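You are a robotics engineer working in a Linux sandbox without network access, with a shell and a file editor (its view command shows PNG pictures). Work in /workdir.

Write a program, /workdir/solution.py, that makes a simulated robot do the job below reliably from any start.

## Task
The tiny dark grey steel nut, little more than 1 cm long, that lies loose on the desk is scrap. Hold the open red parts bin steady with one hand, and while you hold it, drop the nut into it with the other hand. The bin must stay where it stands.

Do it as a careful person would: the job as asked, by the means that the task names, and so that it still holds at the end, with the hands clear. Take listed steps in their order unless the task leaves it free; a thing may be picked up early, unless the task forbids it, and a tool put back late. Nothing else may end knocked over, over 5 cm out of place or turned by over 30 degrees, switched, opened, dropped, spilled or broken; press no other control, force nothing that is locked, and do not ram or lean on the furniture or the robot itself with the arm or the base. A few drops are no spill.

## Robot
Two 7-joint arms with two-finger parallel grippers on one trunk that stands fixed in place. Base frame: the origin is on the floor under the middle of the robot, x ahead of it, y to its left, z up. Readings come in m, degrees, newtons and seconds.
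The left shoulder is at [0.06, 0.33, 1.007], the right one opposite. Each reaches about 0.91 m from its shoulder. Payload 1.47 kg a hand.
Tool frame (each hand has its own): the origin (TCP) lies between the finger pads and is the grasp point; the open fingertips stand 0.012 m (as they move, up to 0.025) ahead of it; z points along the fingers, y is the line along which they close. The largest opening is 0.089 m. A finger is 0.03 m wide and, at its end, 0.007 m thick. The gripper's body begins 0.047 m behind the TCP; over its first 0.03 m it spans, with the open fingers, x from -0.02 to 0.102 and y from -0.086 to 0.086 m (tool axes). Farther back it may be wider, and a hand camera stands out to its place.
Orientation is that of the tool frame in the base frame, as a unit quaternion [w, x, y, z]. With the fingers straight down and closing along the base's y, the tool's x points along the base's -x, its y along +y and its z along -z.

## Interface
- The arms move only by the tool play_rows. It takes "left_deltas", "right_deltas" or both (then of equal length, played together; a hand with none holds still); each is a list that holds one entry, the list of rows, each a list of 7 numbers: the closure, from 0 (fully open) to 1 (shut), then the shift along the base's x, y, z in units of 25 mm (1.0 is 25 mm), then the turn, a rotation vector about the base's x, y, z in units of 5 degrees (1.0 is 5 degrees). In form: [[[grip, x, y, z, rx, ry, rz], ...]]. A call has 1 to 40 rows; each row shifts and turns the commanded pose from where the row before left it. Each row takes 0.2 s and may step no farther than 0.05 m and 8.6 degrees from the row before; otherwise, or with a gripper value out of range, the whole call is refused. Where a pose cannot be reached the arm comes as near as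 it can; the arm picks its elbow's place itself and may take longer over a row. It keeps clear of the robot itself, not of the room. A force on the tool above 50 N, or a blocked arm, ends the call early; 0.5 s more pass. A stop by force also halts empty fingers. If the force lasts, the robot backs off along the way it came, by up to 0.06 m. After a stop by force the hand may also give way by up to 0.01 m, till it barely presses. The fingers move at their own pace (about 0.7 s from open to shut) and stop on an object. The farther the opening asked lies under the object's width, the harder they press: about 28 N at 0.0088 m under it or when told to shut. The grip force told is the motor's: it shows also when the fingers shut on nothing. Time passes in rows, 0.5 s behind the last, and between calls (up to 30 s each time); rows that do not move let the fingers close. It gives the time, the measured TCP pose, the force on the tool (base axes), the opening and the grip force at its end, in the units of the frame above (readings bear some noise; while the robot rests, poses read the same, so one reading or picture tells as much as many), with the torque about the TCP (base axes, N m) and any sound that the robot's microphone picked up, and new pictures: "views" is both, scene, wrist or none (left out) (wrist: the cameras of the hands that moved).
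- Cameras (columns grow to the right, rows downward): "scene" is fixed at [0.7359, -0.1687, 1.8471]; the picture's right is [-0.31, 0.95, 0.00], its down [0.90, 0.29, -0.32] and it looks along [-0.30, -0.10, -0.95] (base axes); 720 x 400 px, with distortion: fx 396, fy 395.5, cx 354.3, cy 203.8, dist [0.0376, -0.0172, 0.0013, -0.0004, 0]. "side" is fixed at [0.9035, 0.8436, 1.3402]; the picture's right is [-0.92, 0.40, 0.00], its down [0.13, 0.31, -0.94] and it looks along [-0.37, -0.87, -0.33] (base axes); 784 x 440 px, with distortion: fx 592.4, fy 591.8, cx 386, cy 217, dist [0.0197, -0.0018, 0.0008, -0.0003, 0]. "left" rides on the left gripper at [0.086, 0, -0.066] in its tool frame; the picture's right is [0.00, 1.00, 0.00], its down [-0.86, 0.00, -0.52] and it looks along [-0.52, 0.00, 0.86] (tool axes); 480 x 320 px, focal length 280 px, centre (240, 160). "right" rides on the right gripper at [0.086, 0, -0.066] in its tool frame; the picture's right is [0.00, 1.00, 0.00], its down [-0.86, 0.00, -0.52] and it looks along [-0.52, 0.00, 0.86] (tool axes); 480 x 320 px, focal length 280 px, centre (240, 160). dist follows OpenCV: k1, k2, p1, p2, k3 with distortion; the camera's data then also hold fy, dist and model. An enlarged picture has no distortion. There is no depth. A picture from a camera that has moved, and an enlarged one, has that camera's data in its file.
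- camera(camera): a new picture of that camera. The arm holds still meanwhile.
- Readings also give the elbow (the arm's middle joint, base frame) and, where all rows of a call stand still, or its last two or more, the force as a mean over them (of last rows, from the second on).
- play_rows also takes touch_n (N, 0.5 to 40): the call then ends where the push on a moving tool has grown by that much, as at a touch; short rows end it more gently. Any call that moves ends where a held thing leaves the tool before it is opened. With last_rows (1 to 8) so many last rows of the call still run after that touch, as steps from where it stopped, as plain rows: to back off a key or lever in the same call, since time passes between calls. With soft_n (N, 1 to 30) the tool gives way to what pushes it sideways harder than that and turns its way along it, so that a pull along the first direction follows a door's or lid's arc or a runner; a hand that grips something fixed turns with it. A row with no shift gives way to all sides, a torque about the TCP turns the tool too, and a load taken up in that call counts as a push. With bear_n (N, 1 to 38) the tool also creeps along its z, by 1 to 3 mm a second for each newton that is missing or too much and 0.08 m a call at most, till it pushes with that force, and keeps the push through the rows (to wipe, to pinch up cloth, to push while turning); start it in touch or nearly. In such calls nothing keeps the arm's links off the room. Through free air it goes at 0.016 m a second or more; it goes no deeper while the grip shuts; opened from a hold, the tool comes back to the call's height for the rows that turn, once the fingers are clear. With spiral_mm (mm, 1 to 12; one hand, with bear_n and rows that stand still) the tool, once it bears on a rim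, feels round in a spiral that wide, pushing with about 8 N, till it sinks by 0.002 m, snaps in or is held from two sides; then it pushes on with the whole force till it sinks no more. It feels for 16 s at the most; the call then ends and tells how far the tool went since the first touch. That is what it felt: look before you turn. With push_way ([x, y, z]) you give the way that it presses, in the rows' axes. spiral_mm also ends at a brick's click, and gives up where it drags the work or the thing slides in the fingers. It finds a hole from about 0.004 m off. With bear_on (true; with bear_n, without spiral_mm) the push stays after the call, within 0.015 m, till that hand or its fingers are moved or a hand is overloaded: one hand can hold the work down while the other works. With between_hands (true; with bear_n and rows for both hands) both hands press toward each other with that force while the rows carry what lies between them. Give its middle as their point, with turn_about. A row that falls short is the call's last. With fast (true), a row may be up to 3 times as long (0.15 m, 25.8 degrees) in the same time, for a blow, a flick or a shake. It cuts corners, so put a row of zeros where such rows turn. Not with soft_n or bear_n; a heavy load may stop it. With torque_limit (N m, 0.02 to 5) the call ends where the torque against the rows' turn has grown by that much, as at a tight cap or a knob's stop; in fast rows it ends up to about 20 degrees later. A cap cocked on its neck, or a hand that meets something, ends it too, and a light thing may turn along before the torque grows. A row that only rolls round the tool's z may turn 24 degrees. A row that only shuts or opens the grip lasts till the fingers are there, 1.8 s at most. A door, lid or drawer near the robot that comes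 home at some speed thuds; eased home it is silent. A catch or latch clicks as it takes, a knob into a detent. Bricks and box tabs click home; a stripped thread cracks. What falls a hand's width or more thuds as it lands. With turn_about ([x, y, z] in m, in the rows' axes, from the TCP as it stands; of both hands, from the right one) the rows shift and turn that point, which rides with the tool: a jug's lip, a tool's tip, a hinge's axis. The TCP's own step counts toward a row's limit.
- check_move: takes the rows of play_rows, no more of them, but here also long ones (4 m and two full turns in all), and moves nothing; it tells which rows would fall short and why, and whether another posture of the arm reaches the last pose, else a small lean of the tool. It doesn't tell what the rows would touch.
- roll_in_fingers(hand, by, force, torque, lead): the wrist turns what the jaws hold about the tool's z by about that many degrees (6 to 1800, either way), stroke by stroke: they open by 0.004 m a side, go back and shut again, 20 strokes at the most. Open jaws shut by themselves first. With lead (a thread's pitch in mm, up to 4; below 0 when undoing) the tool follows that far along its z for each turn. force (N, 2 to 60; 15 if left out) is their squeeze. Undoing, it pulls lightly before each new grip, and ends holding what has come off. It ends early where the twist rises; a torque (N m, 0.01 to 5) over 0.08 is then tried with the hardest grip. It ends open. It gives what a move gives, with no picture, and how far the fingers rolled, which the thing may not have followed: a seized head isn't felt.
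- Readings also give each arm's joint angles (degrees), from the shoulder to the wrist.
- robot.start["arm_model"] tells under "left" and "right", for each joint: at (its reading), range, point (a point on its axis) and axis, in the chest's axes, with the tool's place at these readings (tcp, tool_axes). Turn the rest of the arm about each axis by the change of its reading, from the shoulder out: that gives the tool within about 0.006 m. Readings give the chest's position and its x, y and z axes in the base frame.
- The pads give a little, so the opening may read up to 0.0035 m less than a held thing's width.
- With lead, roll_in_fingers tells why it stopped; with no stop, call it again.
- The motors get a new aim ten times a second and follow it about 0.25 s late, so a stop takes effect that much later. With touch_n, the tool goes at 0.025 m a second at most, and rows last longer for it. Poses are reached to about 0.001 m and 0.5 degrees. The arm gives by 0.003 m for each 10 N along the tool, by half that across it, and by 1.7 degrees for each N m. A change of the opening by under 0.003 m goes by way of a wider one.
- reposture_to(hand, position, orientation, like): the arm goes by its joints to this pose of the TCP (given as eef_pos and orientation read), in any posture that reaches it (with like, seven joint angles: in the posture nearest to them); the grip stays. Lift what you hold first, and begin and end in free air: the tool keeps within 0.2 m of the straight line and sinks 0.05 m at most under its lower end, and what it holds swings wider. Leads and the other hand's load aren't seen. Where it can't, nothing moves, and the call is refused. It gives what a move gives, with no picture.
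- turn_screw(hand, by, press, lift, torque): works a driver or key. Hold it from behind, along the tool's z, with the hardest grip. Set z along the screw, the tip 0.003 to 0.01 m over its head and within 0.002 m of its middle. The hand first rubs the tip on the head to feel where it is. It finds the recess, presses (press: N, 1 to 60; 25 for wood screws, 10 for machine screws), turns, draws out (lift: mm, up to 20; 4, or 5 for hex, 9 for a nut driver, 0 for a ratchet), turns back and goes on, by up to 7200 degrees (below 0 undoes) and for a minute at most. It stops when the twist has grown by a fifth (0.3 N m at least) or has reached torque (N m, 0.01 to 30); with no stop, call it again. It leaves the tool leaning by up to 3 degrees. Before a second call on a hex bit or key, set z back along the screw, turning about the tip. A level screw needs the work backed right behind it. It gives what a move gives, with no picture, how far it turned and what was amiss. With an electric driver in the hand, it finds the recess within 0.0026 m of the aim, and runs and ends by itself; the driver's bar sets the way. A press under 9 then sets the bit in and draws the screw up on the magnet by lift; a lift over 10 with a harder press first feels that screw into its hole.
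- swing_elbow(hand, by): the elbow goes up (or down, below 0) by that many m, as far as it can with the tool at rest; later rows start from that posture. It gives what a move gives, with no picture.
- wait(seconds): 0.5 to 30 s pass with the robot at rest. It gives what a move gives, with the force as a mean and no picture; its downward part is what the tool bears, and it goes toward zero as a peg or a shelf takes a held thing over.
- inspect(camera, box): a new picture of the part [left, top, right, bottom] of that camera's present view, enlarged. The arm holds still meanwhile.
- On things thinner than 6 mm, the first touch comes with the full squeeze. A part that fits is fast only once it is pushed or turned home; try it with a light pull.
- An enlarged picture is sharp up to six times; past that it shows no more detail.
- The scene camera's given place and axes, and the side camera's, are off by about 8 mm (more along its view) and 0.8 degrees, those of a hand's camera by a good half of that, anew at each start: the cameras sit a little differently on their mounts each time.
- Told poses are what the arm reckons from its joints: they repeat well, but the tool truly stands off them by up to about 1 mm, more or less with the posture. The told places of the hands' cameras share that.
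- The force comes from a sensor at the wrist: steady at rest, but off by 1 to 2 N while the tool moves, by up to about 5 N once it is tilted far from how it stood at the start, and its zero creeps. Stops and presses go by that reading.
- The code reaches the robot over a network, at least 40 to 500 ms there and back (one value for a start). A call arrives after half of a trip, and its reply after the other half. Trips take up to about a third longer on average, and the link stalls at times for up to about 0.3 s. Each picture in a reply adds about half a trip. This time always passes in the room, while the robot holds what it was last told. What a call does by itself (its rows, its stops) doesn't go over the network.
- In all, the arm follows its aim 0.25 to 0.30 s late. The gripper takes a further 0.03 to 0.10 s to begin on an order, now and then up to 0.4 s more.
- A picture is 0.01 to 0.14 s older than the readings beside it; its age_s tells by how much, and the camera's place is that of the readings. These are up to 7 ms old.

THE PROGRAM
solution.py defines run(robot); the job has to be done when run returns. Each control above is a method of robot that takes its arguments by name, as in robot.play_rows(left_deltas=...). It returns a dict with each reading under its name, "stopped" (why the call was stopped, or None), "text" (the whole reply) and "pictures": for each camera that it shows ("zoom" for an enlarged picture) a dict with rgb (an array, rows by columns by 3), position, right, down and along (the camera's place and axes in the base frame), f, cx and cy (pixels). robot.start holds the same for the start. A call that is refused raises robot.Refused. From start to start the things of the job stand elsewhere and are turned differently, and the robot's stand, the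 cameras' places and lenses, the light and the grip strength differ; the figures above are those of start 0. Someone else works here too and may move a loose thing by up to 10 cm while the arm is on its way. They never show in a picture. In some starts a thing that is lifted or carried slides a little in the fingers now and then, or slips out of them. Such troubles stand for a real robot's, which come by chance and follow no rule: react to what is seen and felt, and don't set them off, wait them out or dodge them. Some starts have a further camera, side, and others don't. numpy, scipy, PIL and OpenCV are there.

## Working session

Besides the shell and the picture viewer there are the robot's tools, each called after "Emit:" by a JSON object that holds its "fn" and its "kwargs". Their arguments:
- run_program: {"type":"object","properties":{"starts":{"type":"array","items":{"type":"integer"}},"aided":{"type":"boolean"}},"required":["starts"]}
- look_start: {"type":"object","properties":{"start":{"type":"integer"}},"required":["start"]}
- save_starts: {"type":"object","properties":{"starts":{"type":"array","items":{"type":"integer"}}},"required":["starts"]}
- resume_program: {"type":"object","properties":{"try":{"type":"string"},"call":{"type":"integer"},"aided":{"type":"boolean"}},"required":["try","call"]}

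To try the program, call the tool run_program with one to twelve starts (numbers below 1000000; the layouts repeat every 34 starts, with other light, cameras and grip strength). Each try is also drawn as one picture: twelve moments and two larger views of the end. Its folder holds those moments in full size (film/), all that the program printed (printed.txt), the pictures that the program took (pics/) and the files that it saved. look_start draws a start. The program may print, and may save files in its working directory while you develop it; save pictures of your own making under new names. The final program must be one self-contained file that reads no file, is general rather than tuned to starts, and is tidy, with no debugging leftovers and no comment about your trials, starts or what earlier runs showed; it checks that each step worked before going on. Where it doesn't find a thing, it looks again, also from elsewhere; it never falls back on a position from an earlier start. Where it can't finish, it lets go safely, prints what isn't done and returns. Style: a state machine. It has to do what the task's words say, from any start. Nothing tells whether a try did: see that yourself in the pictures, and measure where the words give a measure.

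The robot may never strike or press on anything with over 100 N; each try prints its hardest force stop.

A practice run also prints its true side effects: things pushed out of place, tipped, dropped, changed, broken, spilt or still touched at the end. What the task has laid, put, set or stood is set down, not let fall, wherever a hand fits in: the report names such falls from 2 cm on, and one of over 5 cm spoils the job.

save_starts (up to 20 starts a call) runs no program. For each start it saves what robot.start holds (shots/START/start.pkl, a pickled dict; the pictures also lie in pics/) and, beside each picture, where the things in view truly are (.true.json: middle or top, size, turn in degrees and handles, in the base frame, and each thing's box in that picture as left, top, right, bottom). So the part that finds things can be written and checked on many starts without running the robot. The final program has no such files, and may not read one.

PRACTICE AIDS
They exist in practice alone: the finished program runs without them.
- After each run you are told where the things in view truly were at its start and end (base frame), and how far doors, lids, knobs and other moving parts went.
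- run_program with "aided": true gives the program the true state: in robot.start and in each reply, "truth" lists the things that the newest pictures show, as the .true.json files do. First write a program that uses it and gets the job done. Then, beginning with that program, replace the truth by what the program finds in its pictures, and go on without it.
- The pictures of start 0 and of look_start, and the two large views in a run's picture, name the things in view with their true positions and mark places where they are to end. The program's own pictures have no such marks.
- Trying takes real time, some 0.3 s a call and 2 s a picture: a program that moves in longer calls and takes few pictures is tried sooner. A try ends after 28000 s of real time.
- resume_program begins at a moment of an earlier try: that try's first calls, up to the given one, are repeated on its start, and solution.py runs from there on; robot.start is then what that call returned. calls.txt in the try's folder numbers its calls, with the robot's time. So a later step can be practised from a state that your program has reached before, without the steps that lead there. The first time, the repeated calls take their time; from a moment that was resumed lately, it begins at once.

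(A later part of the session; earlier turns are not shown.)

Emit:
{"fn": "run_program", "kwargs": {"starts": [0], "aided": true}}

```text
start 0: the program ran to its end; ended at 19 s after 16 calls; force stops 0; side effects: none; picture: runs/003_start0/film.png
truly, at the start (base frame, m): reject bin middle [0.597, -0.034, 0.812], turned -161.0 degrees; conveyor clamp knob middle [0.324, -0.631, 0.794], turned to 0.0 degrees (shut 0.0, open 180.0); panel clamp knob middle [0.376, -0.631, 0.794], turned to -0.0 degrees (shut 0.0, open 180.0); red stop button middle [0.249, -0.604, 0.746], slid to -0.0 (shut 0.0, open 0.002); green start button middle [0.282, -0.604, 0.746], slid to -0.0 (shut 0.0, open 0.002); console clamp knob middle [0.024, -0.631, 0.793], turned to -0.0 degrees (shut 0.0, open 180.0); mode key switch middle [0.249, -0.577, 0.727], turned to 0.0 degrees (shut 0.0, open 90.0); grey reset button middle [0.282, -0.594, 0.72], slid to -0.0 (shut 0.0, open 0.002); sorting clamp knob middle [-0.027, -0.631, 0.794], turned to 0.0 degrees (shut 0.0, open 180.0); emergency stop switch middle [0.411, -0.54, 0.725], slid to 0.0 (shut 0.0, open 0.006)
truly, at the end (base frame, m): slot nut middle [0.568, -0.468, 0.753], turned -167.0 degrees; reject bin middle [0.597, -0.034, 0.812], turned -161.0 degrees; handling clamp knob middle [0.674, -0.631, 0.794], turned to 0.0 degrees (shut 0.0, open 180.0); feed clamp knob middle [0.726, -0.631, 0.794], turned to -0.0 degrees (shut 0.0, open 180.0); emergency stop switch middle [0.411, -0.54, 0.725], slid to 0.0 (shut 0.0, open 0.006); panel clamp knob middle [0.376, -0.631, 0.794], turned to -0.0 degrees (shut 0.0, open 180.0); conveyor clamp knob middle [0.324, -0.631, 0.794], turned to 0.0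 degrees (shut 0.0, open 180.0); hex key middle [0.82, -0.05, 0.752], turned -175.0 degrees; laptop's lid middle [0.918, -0.241, 0.772], turned to -0.0 degrees (shut 0.0, open 130.0); laptop middle [0.918, -0.243, 0.759], turned 178.0 degrees; green start button middle [0.282, -0.604, 0.746], slid to -0.0 (shut 0.0, open 0.002); grey reset button middle [0.282, -0.594, 0.72], slid to -0.0 (shut 0.0, open 0.002); upper height limit knob middle [0.992, -0.763, 0.856], turned to 207.0 degrees (shut 0.0, open 270.0); red stop button middle [0.249, -0.604, 0.746], slid to -0.0 (shut 0.0, open 0.002); mode key switch middle [0.249, -0.577, 0.727], turned to 0.0 degrees (shut 0.0, open 90.0)
truly, parts that move: conveyor clamp knob turns from 0 (shut) to 180 (open) degrees: 0 at the start, 0 to 0 on the way, 0 at the end; panel clamp knob turns from 0 (shut) to 180 (open) degrees: -0 at the start, -0 to -0 on the way, -0 at the end; red stop button slides from 0 (shut) to 2 (open) mm: -0 at the start, -0 to -0 on the way, -0 at the end; green start button slides from 0 (shut) to 2 (open) mm: -0 at the start, -0 to -0 on the way, -0 at the end; console clamp knob turns from 0 (shut) to 180 (open) degrees: -0 at the start, -0 to -0 on the way, -0 at the end; mode key switch turns from 0 (shut) to 90 (open) degrees: 0 at the start, 0 to 0 on the way, 0 at the end; grey reset button slides from 0 (shut) to 2 (open) mm: -0 at the start, -0 to -0 on the way, -0 at the end; sorting clamp knob turns from 0 (shut) to 180 (open) degrees: 0 at the start, 0 to 0 on the way, 0 at the end
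_elbow: [0.2591, -0.464, 1.183]
chest position: [0.0001, 0.0, 1.007]
chest axes: [[1.0, 0.0, 0.0], [0.0, 1.0, 0.0], [0.0, 0.0, 1.0]]
clock: 14.5
left_eef_pos: [0.3904, 0.0285, 1.0659]
left_orientation: [0.0, 0.0, 1.0, 0.0]
left_wrist_force: [-0.1, -0.3, -0.1]
left_ft_torque: [0.03, -0.01, 0.0]
left_opening: 0.0888
left_finger_force: 0.1
left_joint angles: [42.1, -6.2, 0.2, 107.5, 0.0, 78.7, -137.7]
left_elbow: [0.0749, 0.3159, 1.3039]
right_eef_pos: [0.6456, -0.4898, 0.9181]
right_orientation: [0.001, 1.0, 0.0, 0.0]
right_wrist_force: [0.1, -0.3, 0.2]
right_ft_torque: [0.04, 0.03, 0.0]
right_opening: 0.0267
right_finger_force: 0.0
right_joint angles: [-42.0, 33.5, 35.5, 85.3, -20.4, 67.7, -3.2]
right_elbow: [0.2269, -0.439, 1.228]
right joints allow a turn about the tool's z of: [190.0, -190.0]
chest position: [0.0001, 0.0, 1.007]
chest axes: [[1.0, 0.0, 0.0], [0.0, 1.0, 0.0], [0.0, 0.0, 1.0]]
clock: 16.7
left_eef_pos: [0.5802, 0.1204, 0.9997]
left_orientation: [-0.001, -0.707, 0.707, -0.001]
left_wrist_force: [0.2, 0.2, -0.2]
left_ft_torque: [-0.04, 0.02, -0.01]
left_opening: 0.0888
left_finger_force: 0.0
left_joint angles: [34.9, 17.2, -15.5, 90.4, 5.0, 73.0, -71.3]
left_elbow: [0.1789, 0.264, 1.2722]
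right_eef_pos: [0.6454, -0.4898, 0.9172]
right_orientation: [0.001, 1.0, 0.001, -0.001]
right_wrist_force: [0.0, 0.5, -0.1]
right_ft_torque: [-0.08, -0.01, -0.01]
right_opening: 0.0267
right_finger_force: 0.2
right_joint angles: [-41.9, 33.6, 35.5, 85.3, -20.4, 67.7, -3.2]
right_elbow: [0.228, -0.4389, 1.227]
chest position: [0.0001, 0.0, 1.007]
chest axes: [[1.0, 0.0, 0.0], [0.0, 1.0, 0.0], [0.0, 0.0, 1.0]]
clock: 18.3
left_eef_pos: [0.5799, 0.1202, 0.9999]
left_orientation: [-0.001, -0.706, 0.708, -0.002]
left_wrist_force: [0.1, -0.2, 0.0]
left_mean force: [0.13, -0.08, -0.04]
left_ft_torque: [0.02, 0.02, -0.01]
left_opening: 0.0
left_finger_force: 19.1
left_joint angles: [34.9, 17.1, -15.4, 90.5, 4.9, 73.0, -71.4]
left_elbow: [0.1782, 0.2642, 1.2719]
right_eef_pos: [0.6453, -0.4898, 0.9172]
right_orientation: [0.001, 1.0, 0.001, -0.001]
right_wrist_force: [0.2, 0.0, -0.2]
right_mean force: [0.15, 0.21, -0.06]
right_ft_torque: [-0.01, 0.03, -0.01]
right_opening: 0.0267
right_finger_force: 0.0
right_joint angles: [-41.9, 33.6, 35.5, 85.3, -20.4, 67.7, -3.2]
right_elbow: [0.228, -0.4389, 1.227]
left joints allow a turn about the tool's z of: [110.0, -270.0]
chest position: [0.0001, 0.0, 1.007]
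chest axes: [[1.0, 0.0, 0.0], [0.0, 1.0, 0.0], [0.0, 0.0, 1.0]]
```

```bash
cd /workdir; ls runs/003_start0 runs/003_start0/pics | head -60; cat runs/003_start0/calls.txt; grep -v -E "^(left_|chest|right_(ft|elbow|finger|joint))" runs/003_start0/printed.txt | head -60; python3 - <<'E'
import pickle, cv2, numpy as np
o=pickle.load(open('runs/003_start0/out.pkl','rb'))
for k,v in o.items():
    print(k, {c:(p['rgb'].shape,p['f'],p['cx'],p['cy']) for c,p in v['pictures'].items()})
print([k for k in o['b']])
def g(k,c): 
    im=o[k]['pictures'][c]['rgb'][:,:,::-1]
    s=600/im.shape[0]; return cv2.resize(im,None,fx=s,fy=s)
def row(l):
    r=np.hstack(l); return np.pad(r,((0,0),(0,max(0,2400-r.shape[1])),(0,0)))[:,:2400]
cv2.imwrite('/tmp/v.png',np.vstack([row([g('z1','zoom'),g('z2','zoom'),g('z3','zoom')]),row([g('b','right'),g('c','zoom'),g('e','zoom')])]))
E
```

```text
runs/003_start0:
calls.txt
film
film.png
out.pkl
pics
printed.txt
solution.py

runs/003_start0/pics:
000_left.json
000_left.png
000_right.json
000_right.png
000_scene.json
000_scene.png
000_side.json
000_side.png
001_zoom.json
001_zoom.png
002_zoom.json
002_zoom.png
003_zoom.json
003_zoom.png
008_right.json
008_right.png
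009_right.json
009_right.png
011_zoom.json
011_zoom.png
017_left.json
017_left.png
017_scene.json
017_scene.png
018_zoom.json
018_zoom.png
1 0.1 s inspect
2 0.5 s inspect
3 0.7 s inspect
4 1.1 s check_move
5 1.3 s check_move
6 1.4 s check_move
7 4.8 s reposture_to
8 5.0 s camera
9 6.6 s play_rows
10 6.9 s inspect
11 11.3 s play_rows
12 13.0 s wait
13 14.5 s play_rows
14 16.7 s reposture_to
15 18.3 s play_rows
16 18.6 s inspect
every row is in reach
dict_keys(['stopped', 'text', 'every row is in reach', 'truth', 'pictures'])
right hand would fall short: row 1 (row 1: the arm is stretched; short by 0.293 m and 0.0 degrees; no clear posture reaches the last pose from here)
right hand would fall short: row 1 (row 1: the arm would meet the other arm; short by 0.019 m and 0.0 degrees; no clear posture reaches the last pose from here; it does with the tool turned by [11.0, 11.0, 0.0] degrees about the base axes)
clock: 4.8
right_eef_pos: [0.6201, -0.4796, 0.9197]
right_orientation: [0.001, 1.0, 0.002, 0.0]
right_wrist_force: [0.3, 0.2, 0.2]
right_opening: 0.0888
clock: 6.6
right_eef_pos: [0.6207, -0.5152, 0.82]
right_orientation: [0.0, 1.0, 0.001, -0.001]
right_wrist_force: [0.3, 0.3, 0.0]
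right_opening: 0.0267
right joints allow a turn about the tool's z of: [220.0, -190.0]
clock: 11.3
right_eef_pos: [0.6453, -0.4894, 0.7749]
right_orientation: [0.0, 1.0, 0.001, -0.001]
right_wrist_force: [-0.6, 0.3, 0.8]
right_opening: 0.0267
right joints allow a turn about the tool's z of: [220.0, -190.0]
stopped in row 7 (right hand): the force on the tool changed by as much as was asked; the commanded pose now lies on the row's line, as far along as the tool got
clock: 13.0
right_eef_pos: [0.6455, -0.4894, 0.7749]
right_orientation: [0.001, 1.0, 0.001, -0.001]
right_wrist_force: [-0.1, 0.0, 0.0]
right_mean force: [-0.19, 0.18, 0.32]
right_opening: 0.0267
clock: 14.5
right_eef_pos: [0.6456, -0.4898, 0.9181]
right_orientation: [0.001, 1.0, 0.0, 0.0]
right_wrist_force: [0.1, -0.3, 0.2]
right_opening: 0.0267
right joints allow a turn about the tool's z of: [190.0, -190.0]
clock: 16.7
right_eef_pos: [0.6454, -0.4898, 0.9172]
right_orientation: [0.001, 1.0, 0.001, -0.001]
right_wrist_force: [0.0, 0.5, -0.1]
right_opening: 0.0267
clock: 18.3
right_eef_pos: [0.6453, -0.4898, 0.9172]
right_orientation: [0.001, 1.0, 0.001, -0.001]
right_wrist_force: [0.2, 0.0, -0.2]
right_mean force: [0.15, 0.21, -0.06]
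right_opening: 0.0267
left joints allow a turn about the tool's z of: [110.0, -270.0]
z1 {'zoom': ((443, 784, 3), 1755.2, 498.4, -97.9)}
z2 {'zoom': ((399, 720, 3), 1760.8, 46.9, -204.5)}
z3 {'zoom': ((443, 784, 3), 1544.7, 121.4, 435.4)}
a {'right': ((320, 480, 3), 280.0, 240.0, 160.0)}
b {'right': ((320, 480, 3), 280.0, 240.0, 160.0)}
c {'zoom': ((320, 480, 3), 746.5, 240.0, 53.3)}
d {'scene': ((400, 720, 3), 396.0, 354.3, 203.8), 'left': ((320, 480, 3), 280.0, 240.0, 160.0)}
e {'zoom': ((443, 784, 3), 972.9, 450.8, 306.9)}
['stopped', 'text', 'clock', 'left_eef_pos', 'left_orientation', 'left_wrist_force', 'left_ft_torque', 'left_opening', 'left_finger_force', 'left_joint angles', 'left_elbow', 'right_eef_pos', 'right_orientation', 'right_wrist_force', 'right_ft_torque', 'right_opening', 'right_finger_force', 'right_joint angles', 'right_elbow', "right joints allow a turn about the tool's z of", 'chest position', 'chest axes', 'truth', 'pictures']
```

View /tmp/v.png

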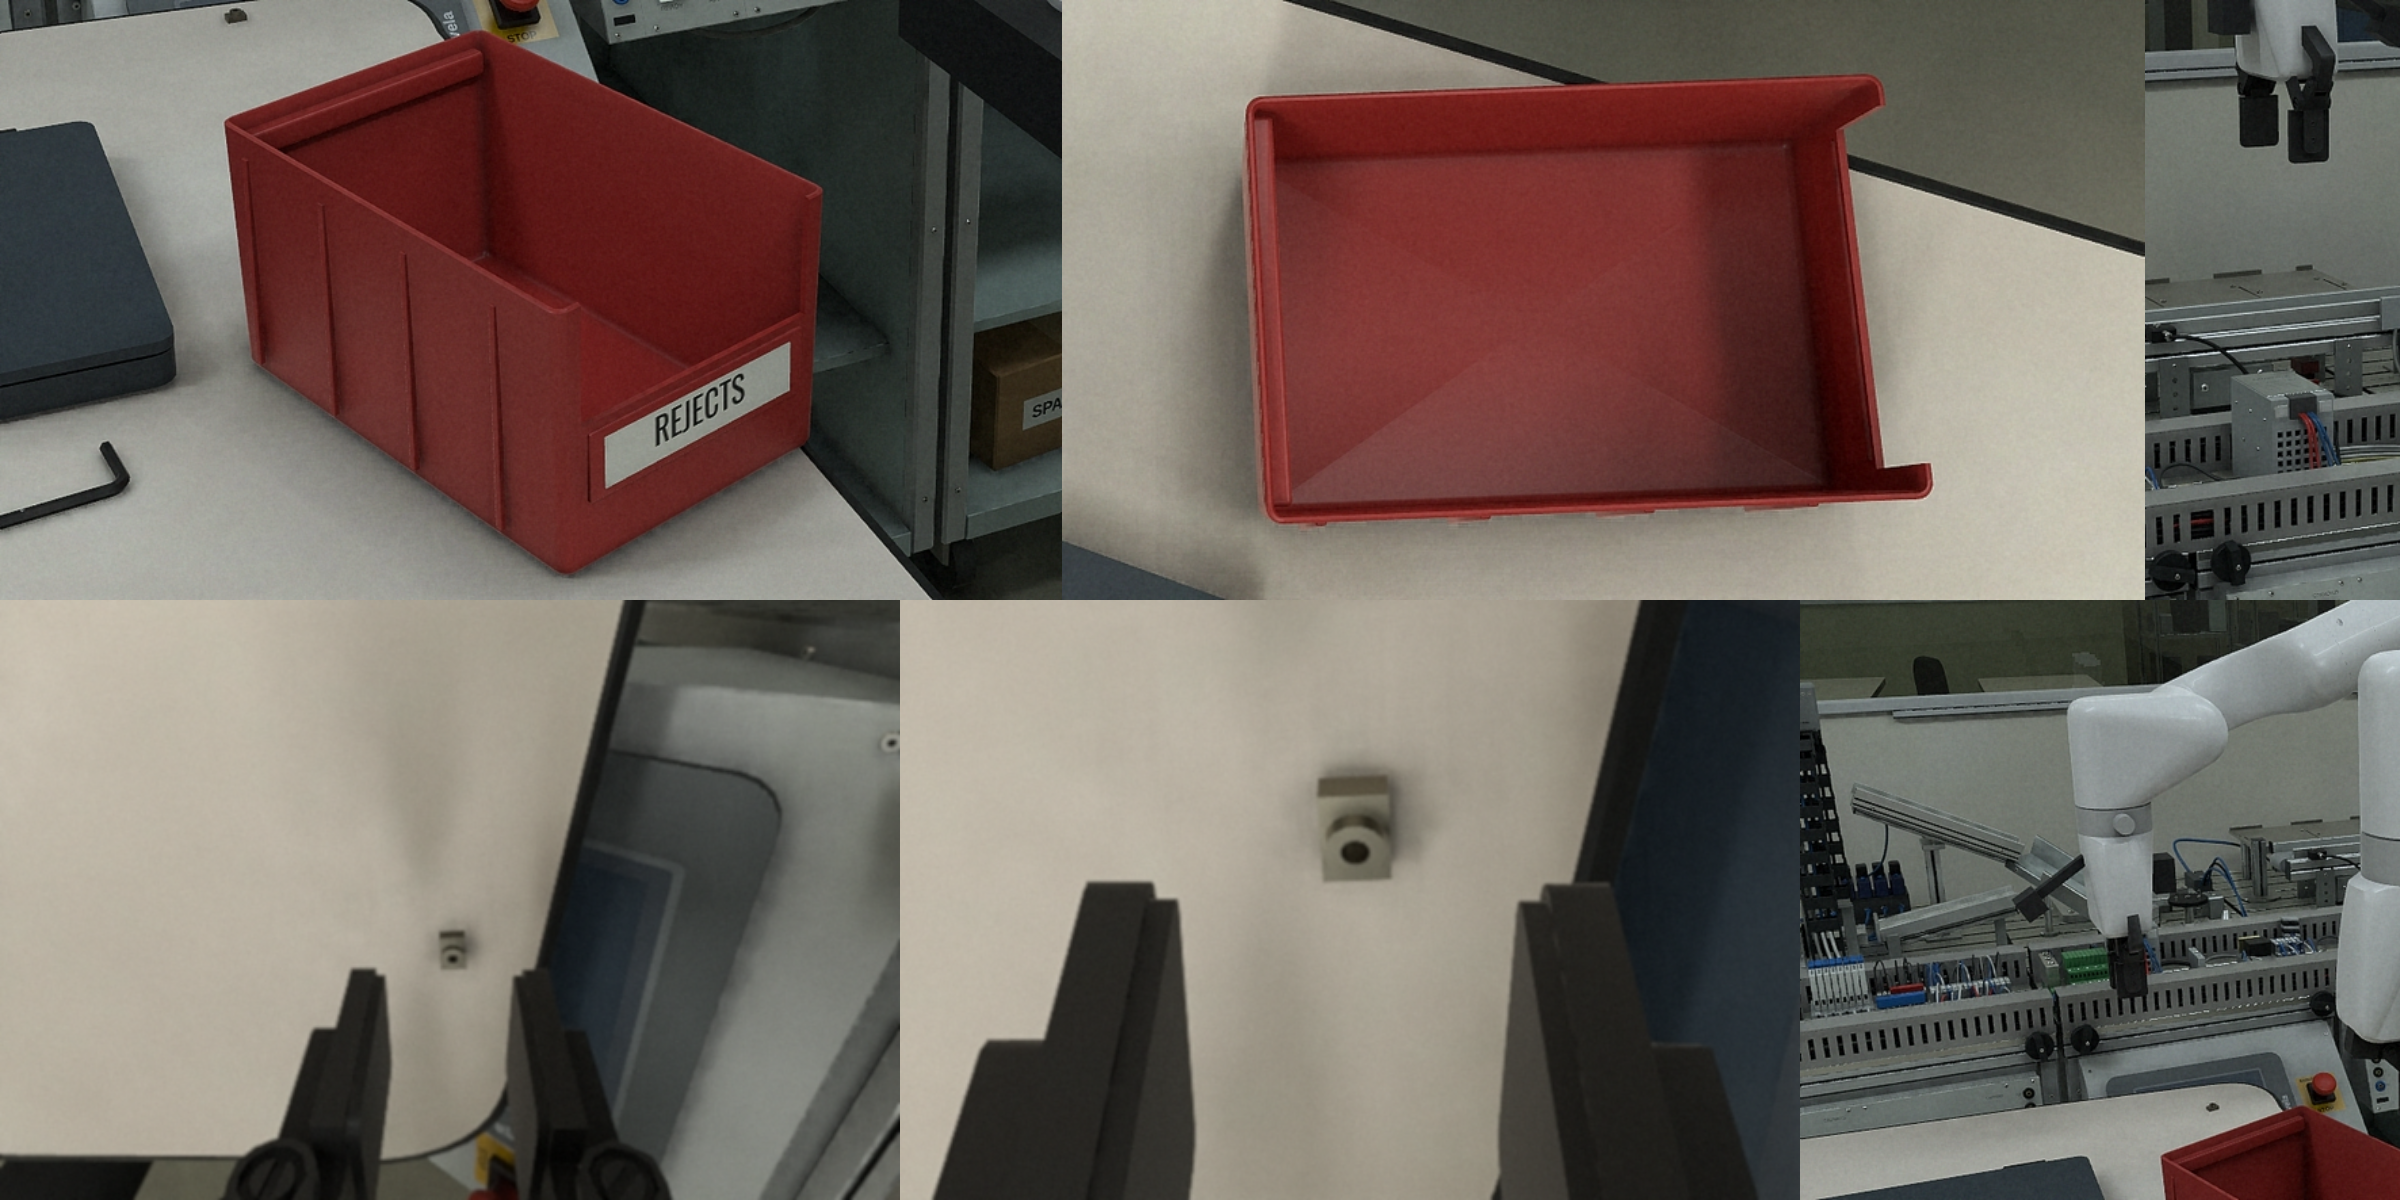

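```bash
cd /workdir; python3 - <<'E'
import pickle, cv2, numpy as np
o=pickle.load(open('runs/003_start0/out.pkl','rb'))
for k,v in o.items():
    t=v.get('truth')
    if isinstance(t,dict): t=t['things']
    print(k, [(x['centre'],x['yaw']) for x in t if x['name']=='slot nut'], [x for x in t if x['name'] in('laptop',"laptop's lid",'hex key')] if k=='e' else '')
    for c,p in v['pictures'].items():
        if k in 'bc': print({a:b for a,b in p.items() if a!='rgb'})
print(o['c']['text'], o['a']['text'])
E
ls runs/003_start0/film
```

```text
z1 [([0.608, -0.516, 0.753], -177.0)] 
z2 [] 
z3 [] 
a [([0.608, -0.516, 0.753], -177.0)] 
b [([0.608, -0.516, 0.753], -177.0)] 
{'position': array([ 0.7072, -0.5147,  0.886 ]), 'right': array([ 7.e-04, -1.e+00, -7.e-04]), 'down': array([-0.8548, -0.001 ,  0.5189]), 'along': array([-5.189e-01,  3.000e-04, -8.548e-01]), 'f': 280.0, 'cx': 240.0, 'cy': 160.0, 'age_s': 0.018}
c [([0.608, -0.516, 0.753], -177.0)] 
{'position': array([ 0.7059, -0.5148,  0.8857]), 'right': array([ 6.e-04, -1.e+00, -1.e-04]), 'down': array([-8.550e-01, -6.000e-04,  5.188e-01]), 'along': array([-5.188e-01, -3.000e-04, -8.550e-01]), 'f': 746.5, 'cx': 240.0, 'cy': 53.3, 'age_s': 0.029}
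d [([0.568, -0.468, 0.753], -167.0)] 
e [([0.568, -0.468, 0.753], -167.0)] [{'name': 'hex key', 'centre': [0.82, -0.05, 0.752], 'size': [0.095, 0.036, 0.005], 'yaw': -175.0, 'tilt': 0, 'foot_top_z': [0.75, 0.755], 'handles': [[0.828, -0.034, 0.752]]}, {'name': "laptop's lid", 'centre': [0.918, -0.241, 0.772], 'moves': 'turns', 'axis': [1.0, -0.04, 0.0], 'pivot': [0.913, -0.367, 0.771], 'now': -0.0, 'shut_open': [0.0, 130.0]}, {'name': 'laptop', 'centre': [0.918, -0.243, 0.759], 'size': [0.375, 0.252, 0.018], 'yaw': 178.0, 'tilt': 0, 'foot_top_z': [0.75, 0.768]}]
2.67 times; it has an f, cx and cy of its own taken
00_0s.png
01_0s.png
02_7s.png
03_7s.png
04_7s.png
05_13s.png
06_13s.png
07_18s.png
08_18s.png
09_18s.png
10_19s.png
11_19s.png
```

View /workdir/runs/003_start0/film.png

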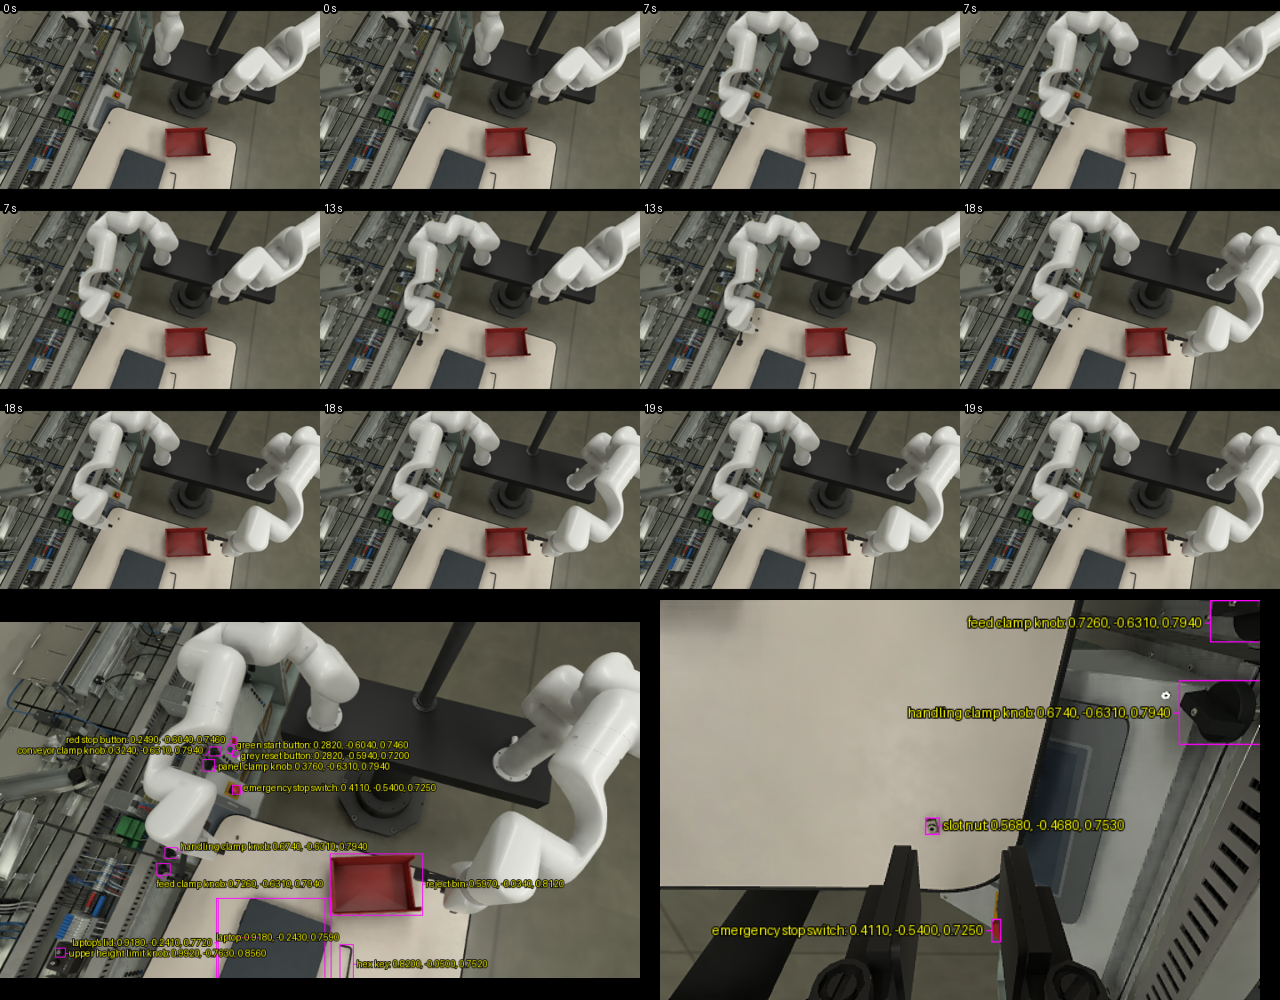

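```bash
cd /workdir
cat > solution.py <<'E'
import numpy as np, pickle
from scipy.spatial.transform import Rotation as Rot
def run(robot):
    s=robot.start
    cam=s['pictures']['scene']; C=cam['position']
    out={}
    P=np.array([0.55,-0.25,0.9])
    v=C-P; a=np.arctan2(v[1],v[0])
    def box(Q):
        d=Q-C; z=d@cam['along']; u=cam['cx']+cam['f']*(d@cam['right'])/z; w=cam['cy']+cam['f']*(d@cam['down'])/z
        return [max(0,int(u-200)),max(0,int(w-200)),min(720,int(u+200)),min(400,int(w+40))]
    for k,(yaw,g) in enumerate([(a+np.pi/2,0.9),(a+np.pi,0.9),(a+np.pi,0.7),(a,1)]):
        R=Rot.from_euler('z',yaw)*Rot.from_euler('x',np.pi)
        q=R.as_quat()[[3,0,1,2]]
        robot.reposture_to(hand='right',position=P.tolist(),orientation=q.tolist())
        r=robot.play_rows(right_deltas=[[[g,0,0,0,0,0,0]]*4])
        out[k]=(r,robot.inspect(camera='scene',box=box(P)),robot.inspect(camera='right',box=[160,180,320,287]))
    pickle.dump(out,open('out.pkl','wb'))
E
```

```text
(no output)
```

Emit:
{"fn": "run_program", "kwargs": {"starts": [33]}}

```text
start 33: the program ran to its end; ended at 20 s after 16 calls; force stops 0; side effects: none; picture: runs/004_start33/film.png
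truly, at the start (base frame, m): slot nut middle [0.597, -0.449, 0.753], turned 18.0 degrees; reject bin middle [0.583, -0.061, 0.812], turned -4.0 degrees; emergency stop switch middle [0.411, -0.54, 0.725], slid to 0.0 (shut 0.0, open 0.006)
truly, at the end (base frame, m): slot nut middle [0.597, -0.449, 0.753], turned 18.0 degrees; reject bin middle [0.583, -0.061, 0.812], turned -4.0 degrees; hex key middle [0.82, -0.05, 0.752], turned -175.0 degrees; laptop's lid middle [0.918, -0.241, 0.772], turned to -0.0 degrees (shut 0.0, open 130.0); laptop middle [0.918, -0.243, 0.759], turned 178.0 degrees
truly, parts that move: emergency stop switch slides from 0 (shut) to 6 (open) mm: 0 at the start, 0 to 0 on the way, 0 at the end; laptop's lid turns from 0 (shut) to 130 (open) degrees: -0 at the start, -0 to -0 on the way, -0 at the end; handling clamp knob turns from 0 (shut) to 180 (open) degrees: 0 at the start, 0 to 0 on the way, 0 at the end; feed clamp knob turns from 0 (shut) to 180 (open) degrees: -0 at the start, -0 to -0 on the way, -0 at the end
```

```bash
cd /workdir; python3 - <<'E'
import pickle, cv2, numpy as np
from scipy.spatial.transform import Rotation as Rot
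o=pickle.load(open('runs/004_start33/out.pkl','rb'))
ims=[]
for k,(r,z,_) in o.items():
    p=z['pictures']['zoom']; P=np.array(r['right_eef_pos']); q=r['right_orientation']; R=Rot.from_quat([q[1],q[2],q[3],q[0]]).as_matrix()
    ax=0 if k==0 else 1
    S=2000
    u,v=np.meshgrid(np.arange(-0.14,0.14,1/S),np.arange(-0.36,0.04,1/S))
    X=P+u[...,None]*R[:,ax]+v[...,None]*R[:,2]
    d=X-p['position']; zz=d@p['along']
    mx=p['cx']+p['f']*(d@p['right'])/zz-0.5; my=p['cy']+p['f']*(d@p['down'])/zz-0.5
    im=cv2.remap(p['rgb'][:,:,::-1],mx.astype('f4'),my.astype('f4'),cv2.INTER_CUBIC)
    im=(255*(im/255.)**0.6).astype('u1')
    for a in np.arange(-0.14,0.141,0.02):
        x=int((a+0.14)*S); cv2.line(im,(x,0),(x,800),(0,255,255) if abs(a)<1e-6 else (0,140,0),1); cv2.putText(im,f'{a*100:.0f}',(x+2,12),0,0.4,(0,0,255))
    for a in np.arange(-0.36,0.041,0.02):
        y=int((a+0.36)*S); cv2.line(im,(0,y),(560,y),(0,255,255) if abs(a)<1e-6 else (0,140,0),1); cv2.putText(im,f'{a*100:.0f}',(2,y-2),0,0.4,(0,0,255))
    ims.append(im)
cv2.imwrite('/tmp/v.png',np.hstack(ims[:3]))
E
```

```text
(no output)
```

View /tmp/v.png

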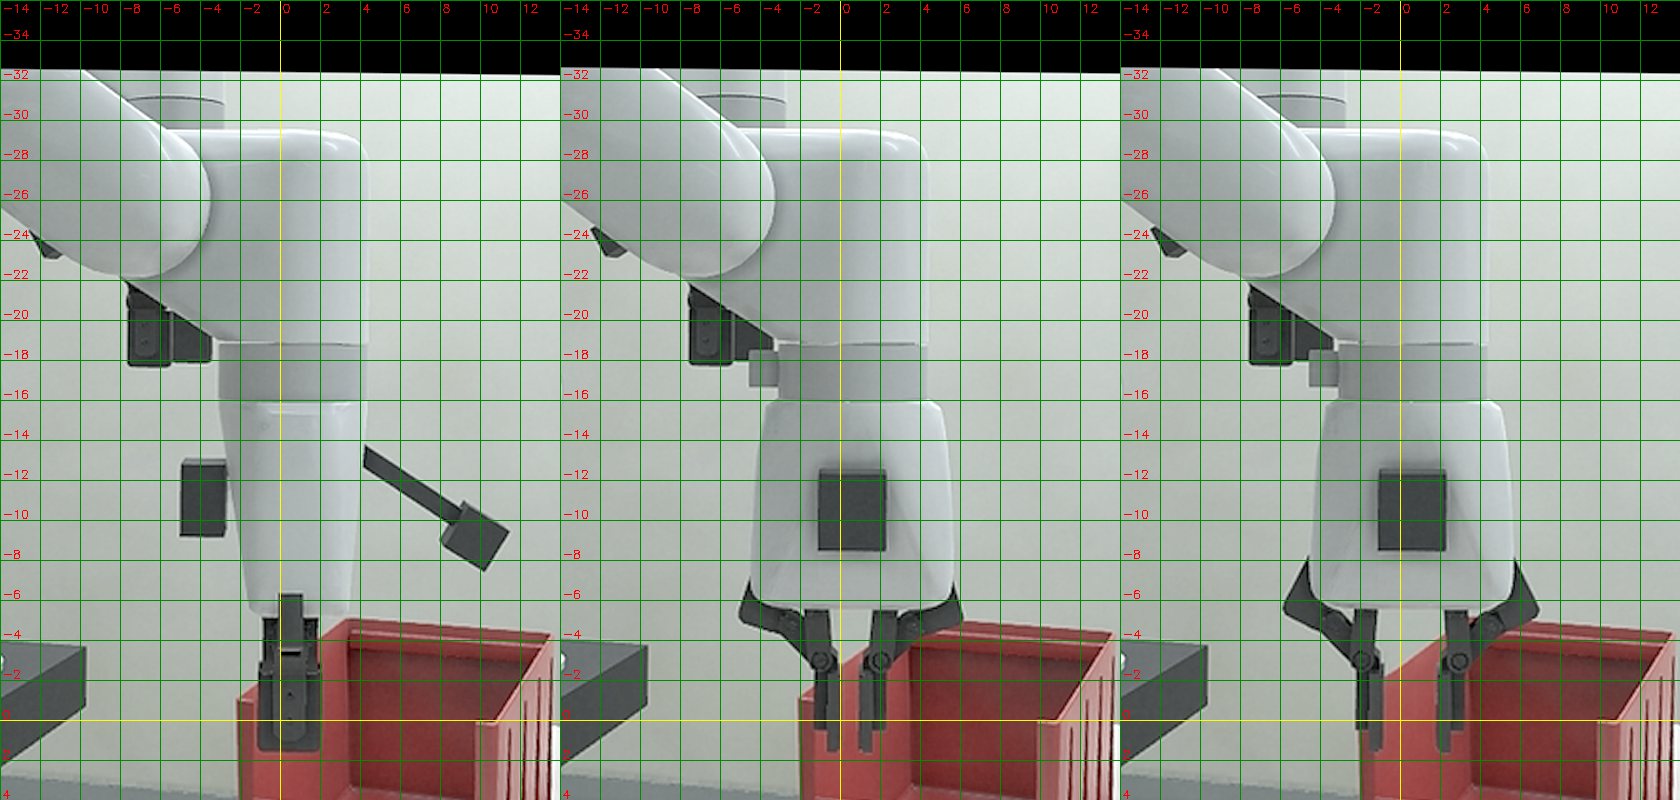

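```bash
cd /workdir
mkdir -p src; cat > src/b_vision.py <<'E'
# ---------------------------------------------------------------- pictures

class View:
    """One picture with its camera's geometry. Pixel coordinates are array indices."""

    def __init__(self, picture):
        self.rgb = np.asarray(picture["rgb"])[..., :3].astype(np.float32)
        self.origin = np.array(picture["position"], float)
        self.axes = np.array([picture["right"], picture["down"], picture["along"]], float)
        self.f = np.array([picture["f"], picture.get("fy", picture["f"])], float)
        self.centre = np.array([picture["cx"], picture["cy"]], float) - 0.5
        self.dist = np.array(picture.get("dist", np.zeros(5)), float)
        self.height, self.width = self.rgb.shape[:2]
        self.hidden = np.zeros((self.height, self.width), bool)

    def _distort(self, xy):
        k1, k2, p1, p2, k3 = self.dist
        x, y = xy[..., 0], xy[..., 1]
        r2 = np.minimum(x * x + y * y, 2.0)
        radial = 1 + r2 * (k1 + r2 * (k2 + r2 * k3))
        return np.stack([x * radial + 2 * p1 * x * y + p2 * (r2 + 2 * x * x),
                         y * radial + p1 * (r2 + 2 * y * y) + 2 * p2 * x * y], -1)

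    def project(self, points):
        local = (np.asarray(points, float) - self.origin) @ self.axes.T
        xy = np.clip(local[..., :2] / np.maximum(local[..., 2:], 1e-6), -5, 5)
        return self._distort(xy) * self.f + self.centre

    def rays(self, pixels):
        seen = (np.asarray(pixels, float) - self.centre) / self.f
        xy = seen.copy()
        for _ in range(5):
            xy += seen - self._distort(xy)
        return unit(np.concatenate([xy, np.ones_like(xy[..., :1])], -1) @ self.axes)

    def on_level(self, pixels, z):
        """Where the pixels' rays meet the level plane at height z."""
        rays = self.rays(pixels)
        return self.origin + rays * (z - self.origin[2]) / np.minimum(rays[..., 2:], -1e-3)

    def inside(self, pixels, margin=0):
        u, v = pixels[..., 0], pixels[..., 1]
        return (u >= margin) & (v >= margin) & (u <= self.width - 1 - margin) & (v <= self.height - 1 - margin)


def sample(image, pixels):
    """Bilinear samples of a one-channel image at an array of (column, row)."""
    return ndimage.map_coordinates(image, [pixels[..., 1], pixels[..., 0]], order=1, mode="nearest")


def disc(radius):
    size = 2 * max(1, int(round(radius))) + 1
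    return cv2.getStructuringElement(cv2.MORPH_ELLIPSE, (size, size))


def largest_part(mask):
    labels, count = ndimage.label(mask)
    if count == 0:
        return mask
    return labels == 1 + np.argmax(np.bincount(labels.ravel())[1:])


# ---------------------------------------------------------------- the bin

def slab(x, y, z):
    """A box from its three (low, high) ranges, as (middle, half size)."""
    ranges = np.array([x, y, z], float)
    return ranges.mean(1), (ranges[:, 1] - ranges[:, 0]) / 2


HALF_W, HALF_L = BIN_WIDTH / 2, BIN_LENGTH / 2
BIN_HULL = [slab((-HALF_W, HALF_W), (-HALF_L, HALF_L), (0, BIN_HEIGHT))]
LONG_WALLS = [slab((-HALF_W, WALL - HALF_W), (-HALF_L, HALF_L), (0, BIN_HEIGHT)),
              slab((HALF_W - WALL, HALF_W), (-HALF_L, HALF_L), (0, BIN_HEIGHT))]
BIN_OUTLINE = LONG_WALLS + [slab((-HALF_W, HALF_W), (HALF_L - WALL, HALF_L), (0, BIN_HEIGHT)),
                            slab((-HALF_W, HALF_W), (-HALF_L, HALF_L), (0, BIN_FRONT))]
BIN_OBSTACLE = LONG_WALLS + [slab((-HALF_W, HALF_W), (HALF_L - LEDGE, HALF_L), (0, BIN_HEIGHT)),
                             slab((-HALF_W, HALF_W), (-HALF_L, LEDGE - HALF_L), (0, BIN_HEIGHT))]


def to_local(pose, points):
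    """Base-frame points in the frame of a thing standing at pose = (x, y, z, yaw)."""
    return (points - pose[:3]) @ yaw_matrix(pose[3])


def to_base(pose, points):
    return np.asarray(points, float) @ yaw_matrix(pose[3]).T + pose[:3]


def ray_gaps(pose, boxes, origin, rays):
    """By how much each ray passes the boxes (m); below zero where it goes through one."""
    start, rays = to_local(pose, origin), rays @ yaw_matrix(pose[3])
    normals = unit(np.cross(rays[:, None], np.eye(3)))
    gaps = [(np.abs(normals @ (start - middle)) - np.abs(normals) @ half).max(1) for middle, half in boxes]
    return np.min(gaps, 0)


def red_mask(view):
    r, g, b = np.moveaxis(cv2.GaussianBlur(view.rgb, (0, 0), 0.7), -1, 0)
    red = (r - np.maximum(g, b) > 0.28 * r + 3) & (g - b < 0.16 * r + 3)
    return cv2.morphologyEx(red.astype(np.uint8), cv2.MORPH_OPEN, disc(1)) > 0


class BinSighting:
    """The red patch in one view, against which poses of the bin are tried."""

    def __init__(self, view):
        self.view = view
        red = red_mask(view) & ~view.hidden
        joined = cv2.dilate(red.astype(np.uint8), disc(2)) > 0
        self.mask = ndimage.binary_fill_holes(red & largest_part(joined | view.hidden if view.hidden.any() else joined))
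        self.area = int(self.mask.sum())
        if self.area < 300:
            return
        rows, columns = np.nonzero(self.mask)
        self.middle = np.array([columns.mean(), rows.mean()])
        contours = cv2.findContours(self.mask.astype(np.uint8), cv2.RETR_EXTERNAL, cv2.CHAIN_APPROX_NONE)[0]
        edge = np.concatenate([c[:, 0] for c in contours])
        edge = edge[view.inside(edge, 2)]
        edge = edge[~ndimage.binary_dilation(view.hidden, iterations=3)[edge[:, 1], edge[:, 0]]]
        self.edge = view.rays(edge[::max(1, len(edge) // 400)])
        pad = 0.4 * np.sqrt(self.area)
        u, v = np.meshgrid(np.linspace(max(columns.min() - pad, 0), min(columns.max() + pad, view.width - 1), 48),
                           np.linspace(max(rows.min() - pad, 0), min(rows.max() + pad, view.height - 1), 40))
        grid = np.stack([u.ravel(), v.ravel()], -1).round().astype(int)
        grid = grid[~view.hidden[grid[:, 1], grid[:, 0]]]
        self.grid, self.grid_red = view.rays(grid), self.mask[grid[:, 1], grid[:, 0]]

    def overlap(self, pose):
        inside = ray_gaps(pose, BIN_OUTLINE, self.view.origin, self.grid) < 0
        return (inside & self.grid_red).sum() / max(1, (inside | self.grid_red).sum())

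    def misfit(self, pose, boxes=BIN_OUTLINE):
        """Distance of each edge pixel from the outline of the bin at that pose, in pixels."""
        reach = np.linalg.norm(pose[:3] + UP * BIN_HEIGHT * 0.8 - self.view.origin)
        return ray_gaps(pose, boxes, self.view.origin, self.edge) * self.view.f[0] / reach + 0.7

    def refine(self, pose, level, level_sigma, scales=(8.0, 2.5, 0.8), boxes=BIN_OUTLINE):
        def residuals(p, scale):
            e = self.misfit(p, boxes)
            robust = np.sign(e) * scale * np.sqrt(np.log1p((e / scale) ** 2))
            return np.append(robust * np.sqrt(40 / len(e)), (p[2] - level) / level_sigma)
        for scale in scales:
            pose = least_squares(residuals, pose, args=(scale,), x_scale=[0.01, 0.01, 0.01, 0.1], max_nfev=25).x
        return pose

    def locate(self, level, level_sigma, guess=None):
        """The best pose of the bin and its overlap with the red patch."""
        if self.area < 300 or len(self.edge) < 40:
            return None, 0.0
        if guess is None:
            middle = self.view.on_level(self.middle, level + BIN_HEIGHT * 0.55)
            seeds = [np.array([middle[0], middle[1], level, yaw]) for yaw in np.arange(6) * np.pi / 6]
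        else:
            seeds = [np.array(guess, float)]
        seeds = [self.refine(s, level, level_sigma, (15.0, 5.0), BIN_HULL) for s in seeds] + seeds[:guess is not None]
        seeds.sort(key=self.overlap, reverse=True)
        fits = [self.refine(s + [0, 0, 0, flip], level, level_sigma) for s in seeds[:2] for flip in (0, np.pi)]
        best = max(fits, key=lambda p: self.overlap(p) + 0.2 * np.mean(np.abs(self.misfit(p)) < 1.5))
        return best, self.overlap(best)
E
cat > src/a_head.py <<'E'
"""Hold the red parts bin with one hand and drop the loose steel nut into it with the other."""
import itertools

import cv2
import numpy as np
from scipy import ndimage
from scipy.optimize import least_squares, minimize
from scipy.spatial.distance import cdist
from scipy.spatial.transform import Rotation

# The bin (m). Its frame: x across, y from the low front wall to the back wall, z up from the desk.
BIN_WIDTH, BIN_LENGTH, BIN_HEIGHT = 0.150, 0.235, 0.125
BIN_FRONT = 0.065
WALL = 0.003
LEDGE = 0.013

# The nut (m): a block with a round boss on top.
NUT_LENGTH, NUT_WIDTH, NUT_HEIGHT = 0.012, 0.008, 0.006
NUT_BLOCK = 0.004

USUAL_DESK_HEIGHT = 0.75
UP = np.array([0.0, 0.0, 1.0])


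def unit(v):
    return v / np.maximum(np.linalg.norm(v, axis=-1, keepdims=True), 1e-12)


def yaw_matrix(yaw):
    c, s = np.cos(yaw), np.sin(yaw)
    return np.array([[c, -s, 0], [s, c, 0], [0, 0, 1]])


def wrap(angle, period=2 * np.pi):
    return (angle + period / 2) % period - period / 2


E
cat > dev.py <<'E'
import glob, pickle, json, numpy as np
def load(parts='abcdefgh'):
    g={}
    src=''.join(open(f).read() for f in sorted(glob.glob('/workdir/src/*.py')) if f.split('/')[-1][0] in parts)
    open('/tmp/joined.py','w').write(src)
    exec(compile(src,'/tmp/joined.py','exec'),g); return g
def start(i): return pickle.load(open(f'/workdir/shots/{i}/start.pkl','rb'))
def truth(i,name):
    for j in [i]+[k for k in range(i%34,400,34)]:
        for f in glob.glob(f'/workdir/shots/{j}/pics/*.true.json'):
            for x in json.load(open(f))['things']:
                if x['name']==name: return np.array([*x['centre'][:2],x['foot_top_z'][0],np.radians(x['yaw'])])
E
cat > /tmp/t.py <<'E'
import sys,time; sys.path.insert(0,'/workdir')
import dev; globals().update(dev.load('ab'))
for i in range(0,40):
    s=dev.start(i); T=dev.truth(i,'reject bin'); line=f'{i:2d}'
    for c in ['scene','side']:
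        t=time.time(); b=BinSighting(View(s['pictures'][c])); p,o=b.locate(0.75,0.05)
        line+=f' | {c} '+('none' if p is None else f'{np.round((p-T)[:3]*1000).astype(int)} {np.degrees(wrap(p[3]-T[3])):.0f} {o:.2f} {time.time()-t:.1f}s')
    print(line)
E
python3 /tmp/t.py
```

```text
 0 | scene [-7 -9 -8] 1 0.97 0.5s | side [ -7 -27  -7] 1 0.98 0.5s
 1 | scene [-18  18 -13] 0 0.96 0.5s | side [-9 13 -3] 0 0.94 0.7s
 2 | scene [-2 -5  7] 1 0.99 0.6s | side [13 14 -4] -2 0.98 0.6s
 3 | scene [  2   5 -13] -0 0.90 0.6s | side [-17 -33 -16] 0 0.88 1.4s
 4 | scene [  8  12 -19] 1 0.97 0.4s | side [ 25 -20  -9] 6 0.93 1.2s
 5 | scene [-21   4 -32] 0 0.93 0.6s | side [ -7 -13 -10] -1 0.94 1.0s
 6 | scene [-10  -6  32] -179 0.94 0.5s | side [-23  12  -1] -0 0.98 0.5s
 7 | scene [  3  30 -24] 0 0.98 0.5s | side [-25   3  -7] -0 0.98 0.8s
 8 | scene [  4  25 -51] 1 0.97 0.3s | side [ 26  23 -12] 1 0.98 0.3s
 9 | scene [-18  -1   8] -0 0.95 0.4s | side [-9  6 -6] 1 0.97 0.4s
10 | scene [-12  19 -28] -0 0.96 0.5s | side [-18 -14  -8] -0 0.94 0.9s
11 | scene [-18  -6 -42] -180 0.96 0.7s | side [-5 16  0] 0 0.95 0.7s
12 | scene [3 6 4] 0 0.99 0.5s | side [ 8 -2 58] 179 0.87 1.2s
13 | scene [-7  9 10] -1 0.96 0.6s | side [139  34 -42] 29 0.75 1.1s
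14 | scene [-9  2 -4] 0 0.94 0.7s | side [-8 -2 -7] 1 0.96 0.8s
15 | scene [ -9  28 -85] -180 0.96 0.8s | side [2 0 3] -2 0.95 1.0s
16 | scene [-3  3  7] -2 0.88 0.7s | side [ -6 -10 -12] -0 0.98 0.6s
17 | scene [-18  43 -65] 1 0.95 0.5s | side [ 2 -5 -2] 1 0.98 0.8s
18 | scene [ -6   7 -10] 1 0.95 0.7s | side [-14  16  -5] 2 0.98 0.6s
19 | scene [ 1 10 28] 0 0.99 0.5s | side [-11  -8   4] -1 0.98 0.8s
20 | scene [ 7 -2 14] -1 0.98 0.3s | side [-18  -9  -2] -1 0.97 0.4s
21 | scene [ -9  24 -10] 0 0.97 0.5s | side [-14 -24 -10] -1 0.98 0.7s
22 | scene [ 30  25 -14] -1 0.96 0.8s | side [ -5 -20 -18] -0 0.96 0.6s
23 | scene [14 12  8] -1 0.95 0.7s | side [-5 11 -8] -0 0.96 0.8s
24 | scene [-1  5  3] -1 0.99 0.3s | side [ -9 -17 -16] -0 0.98 0.4s
25 | scene [ -5  14 -49] 180 0.97 0.5s | side [ -63 -147  -44] 80 0.81 0.9s
26 | scene [23 17 -5] -2 0.98 0.3s | side [ 0 -2  6] -0 0.98 0.7s
27 | scene [ 6 23 -5] -2 0.97 0.3s | side [-12 -22 -14] -0 0.96 0.6s
28 | scene [  8   1 -32] -0 0.93 0.5s | side [-45 -14 -15] -3 0.87 0.7s
29 | scene [-10   4 -14] -1 0.96 0.3s | side [ -8 -16  -6] -1 0.97 0.6s
30 | scene [ 13  13 -21] 1 0.98 0.3s | side [-2 13 -7] 1 0.98 0.6s
31 | scene [-26   9 -38] 0 0.95 0.4s | side [10  5 -4] 0 0.99 0.4s
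32 | scene [-27 -38 -51] 1 0.96 0.4s | side [-9 14 -5] -1 0.99 0.6s
33 | scene [-1 26  7] 1 0.96 0.6s | side [ 14  24 -11] -1 0.99 0.4s
34 | scene [-15  -7 -86] -180 0.96 0.4s | side [ 1 -6  3] -1 0.99 0.6s
35 | scene [ -3  18 -15] 2 0.96 0.5s | side [ 11 -10  -1] -0 0.99 0.6s
36 | scene [12 18  2] 0 0.99 0.4s | side [-18 -17 -13] -0 0.97 0.6s
37 | scene [  1  25 -48] -0 0.96 0.4s | side [-14  -5 -13] -0 0.99 0.5s
38 | scene [-8  8  4] -0 0.96 0.6s | side [10  6 -8] -0 0.97 0.5s
39 | scene [ 12  30 -33] 0 0.97 0.6s | side [ 45  22 -17] -10 0.90 0.8s
```

```bash
cd /workdir; cat > /tmp/t.py <<'E'
import sys,time; sys.path.insert(0,'/workdir')
import dev; globals().update(dev.load('ab'))
ims=[]
for i,c in [(15,'scene'),(34,'scene'),(3,'scene'),(16,'scene'),(17,'scene'),(8,'scene'),(13,'side'),(25,'side')]:
    s=dev.start(i); v=View(s['pictures'][c]); b=BinSighting(v)
    m=b.middle.astype(int); h=int(np.sqrt(b.area)*0.9)
    im=np.pad(v.rgb[:,:,::-1].astype('u1'),((200,200),(200,200),(0,0)))[m[1]+200-h:m[1]+200+h,m[0]+200-h:m[0]+200+h]
    mk=np.pad(b.mask,200)[m[1]+200-h:m[1]+200+h,m[0]+200-h:m[0]+200+h].astype('u1')
    im=cv2.resize(im,(400,400),interpolation=cv2.INTER_NEAREST); mk=cv2.resize(mk,(400,400),interpolation=cv2.INTER_NEAREST)
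    cv2.drawContours(im,cv2.findContours(mk,0,1)[0],-1,(0,255,0),1); ims.append(im)
cv2.imwrite('/tmp/v.png',np.vstack([np.hstack(ims[:4]),np.hstack(ims[4:])]))
E
python3 /tmp/t.py
```

```text
(no output)
```

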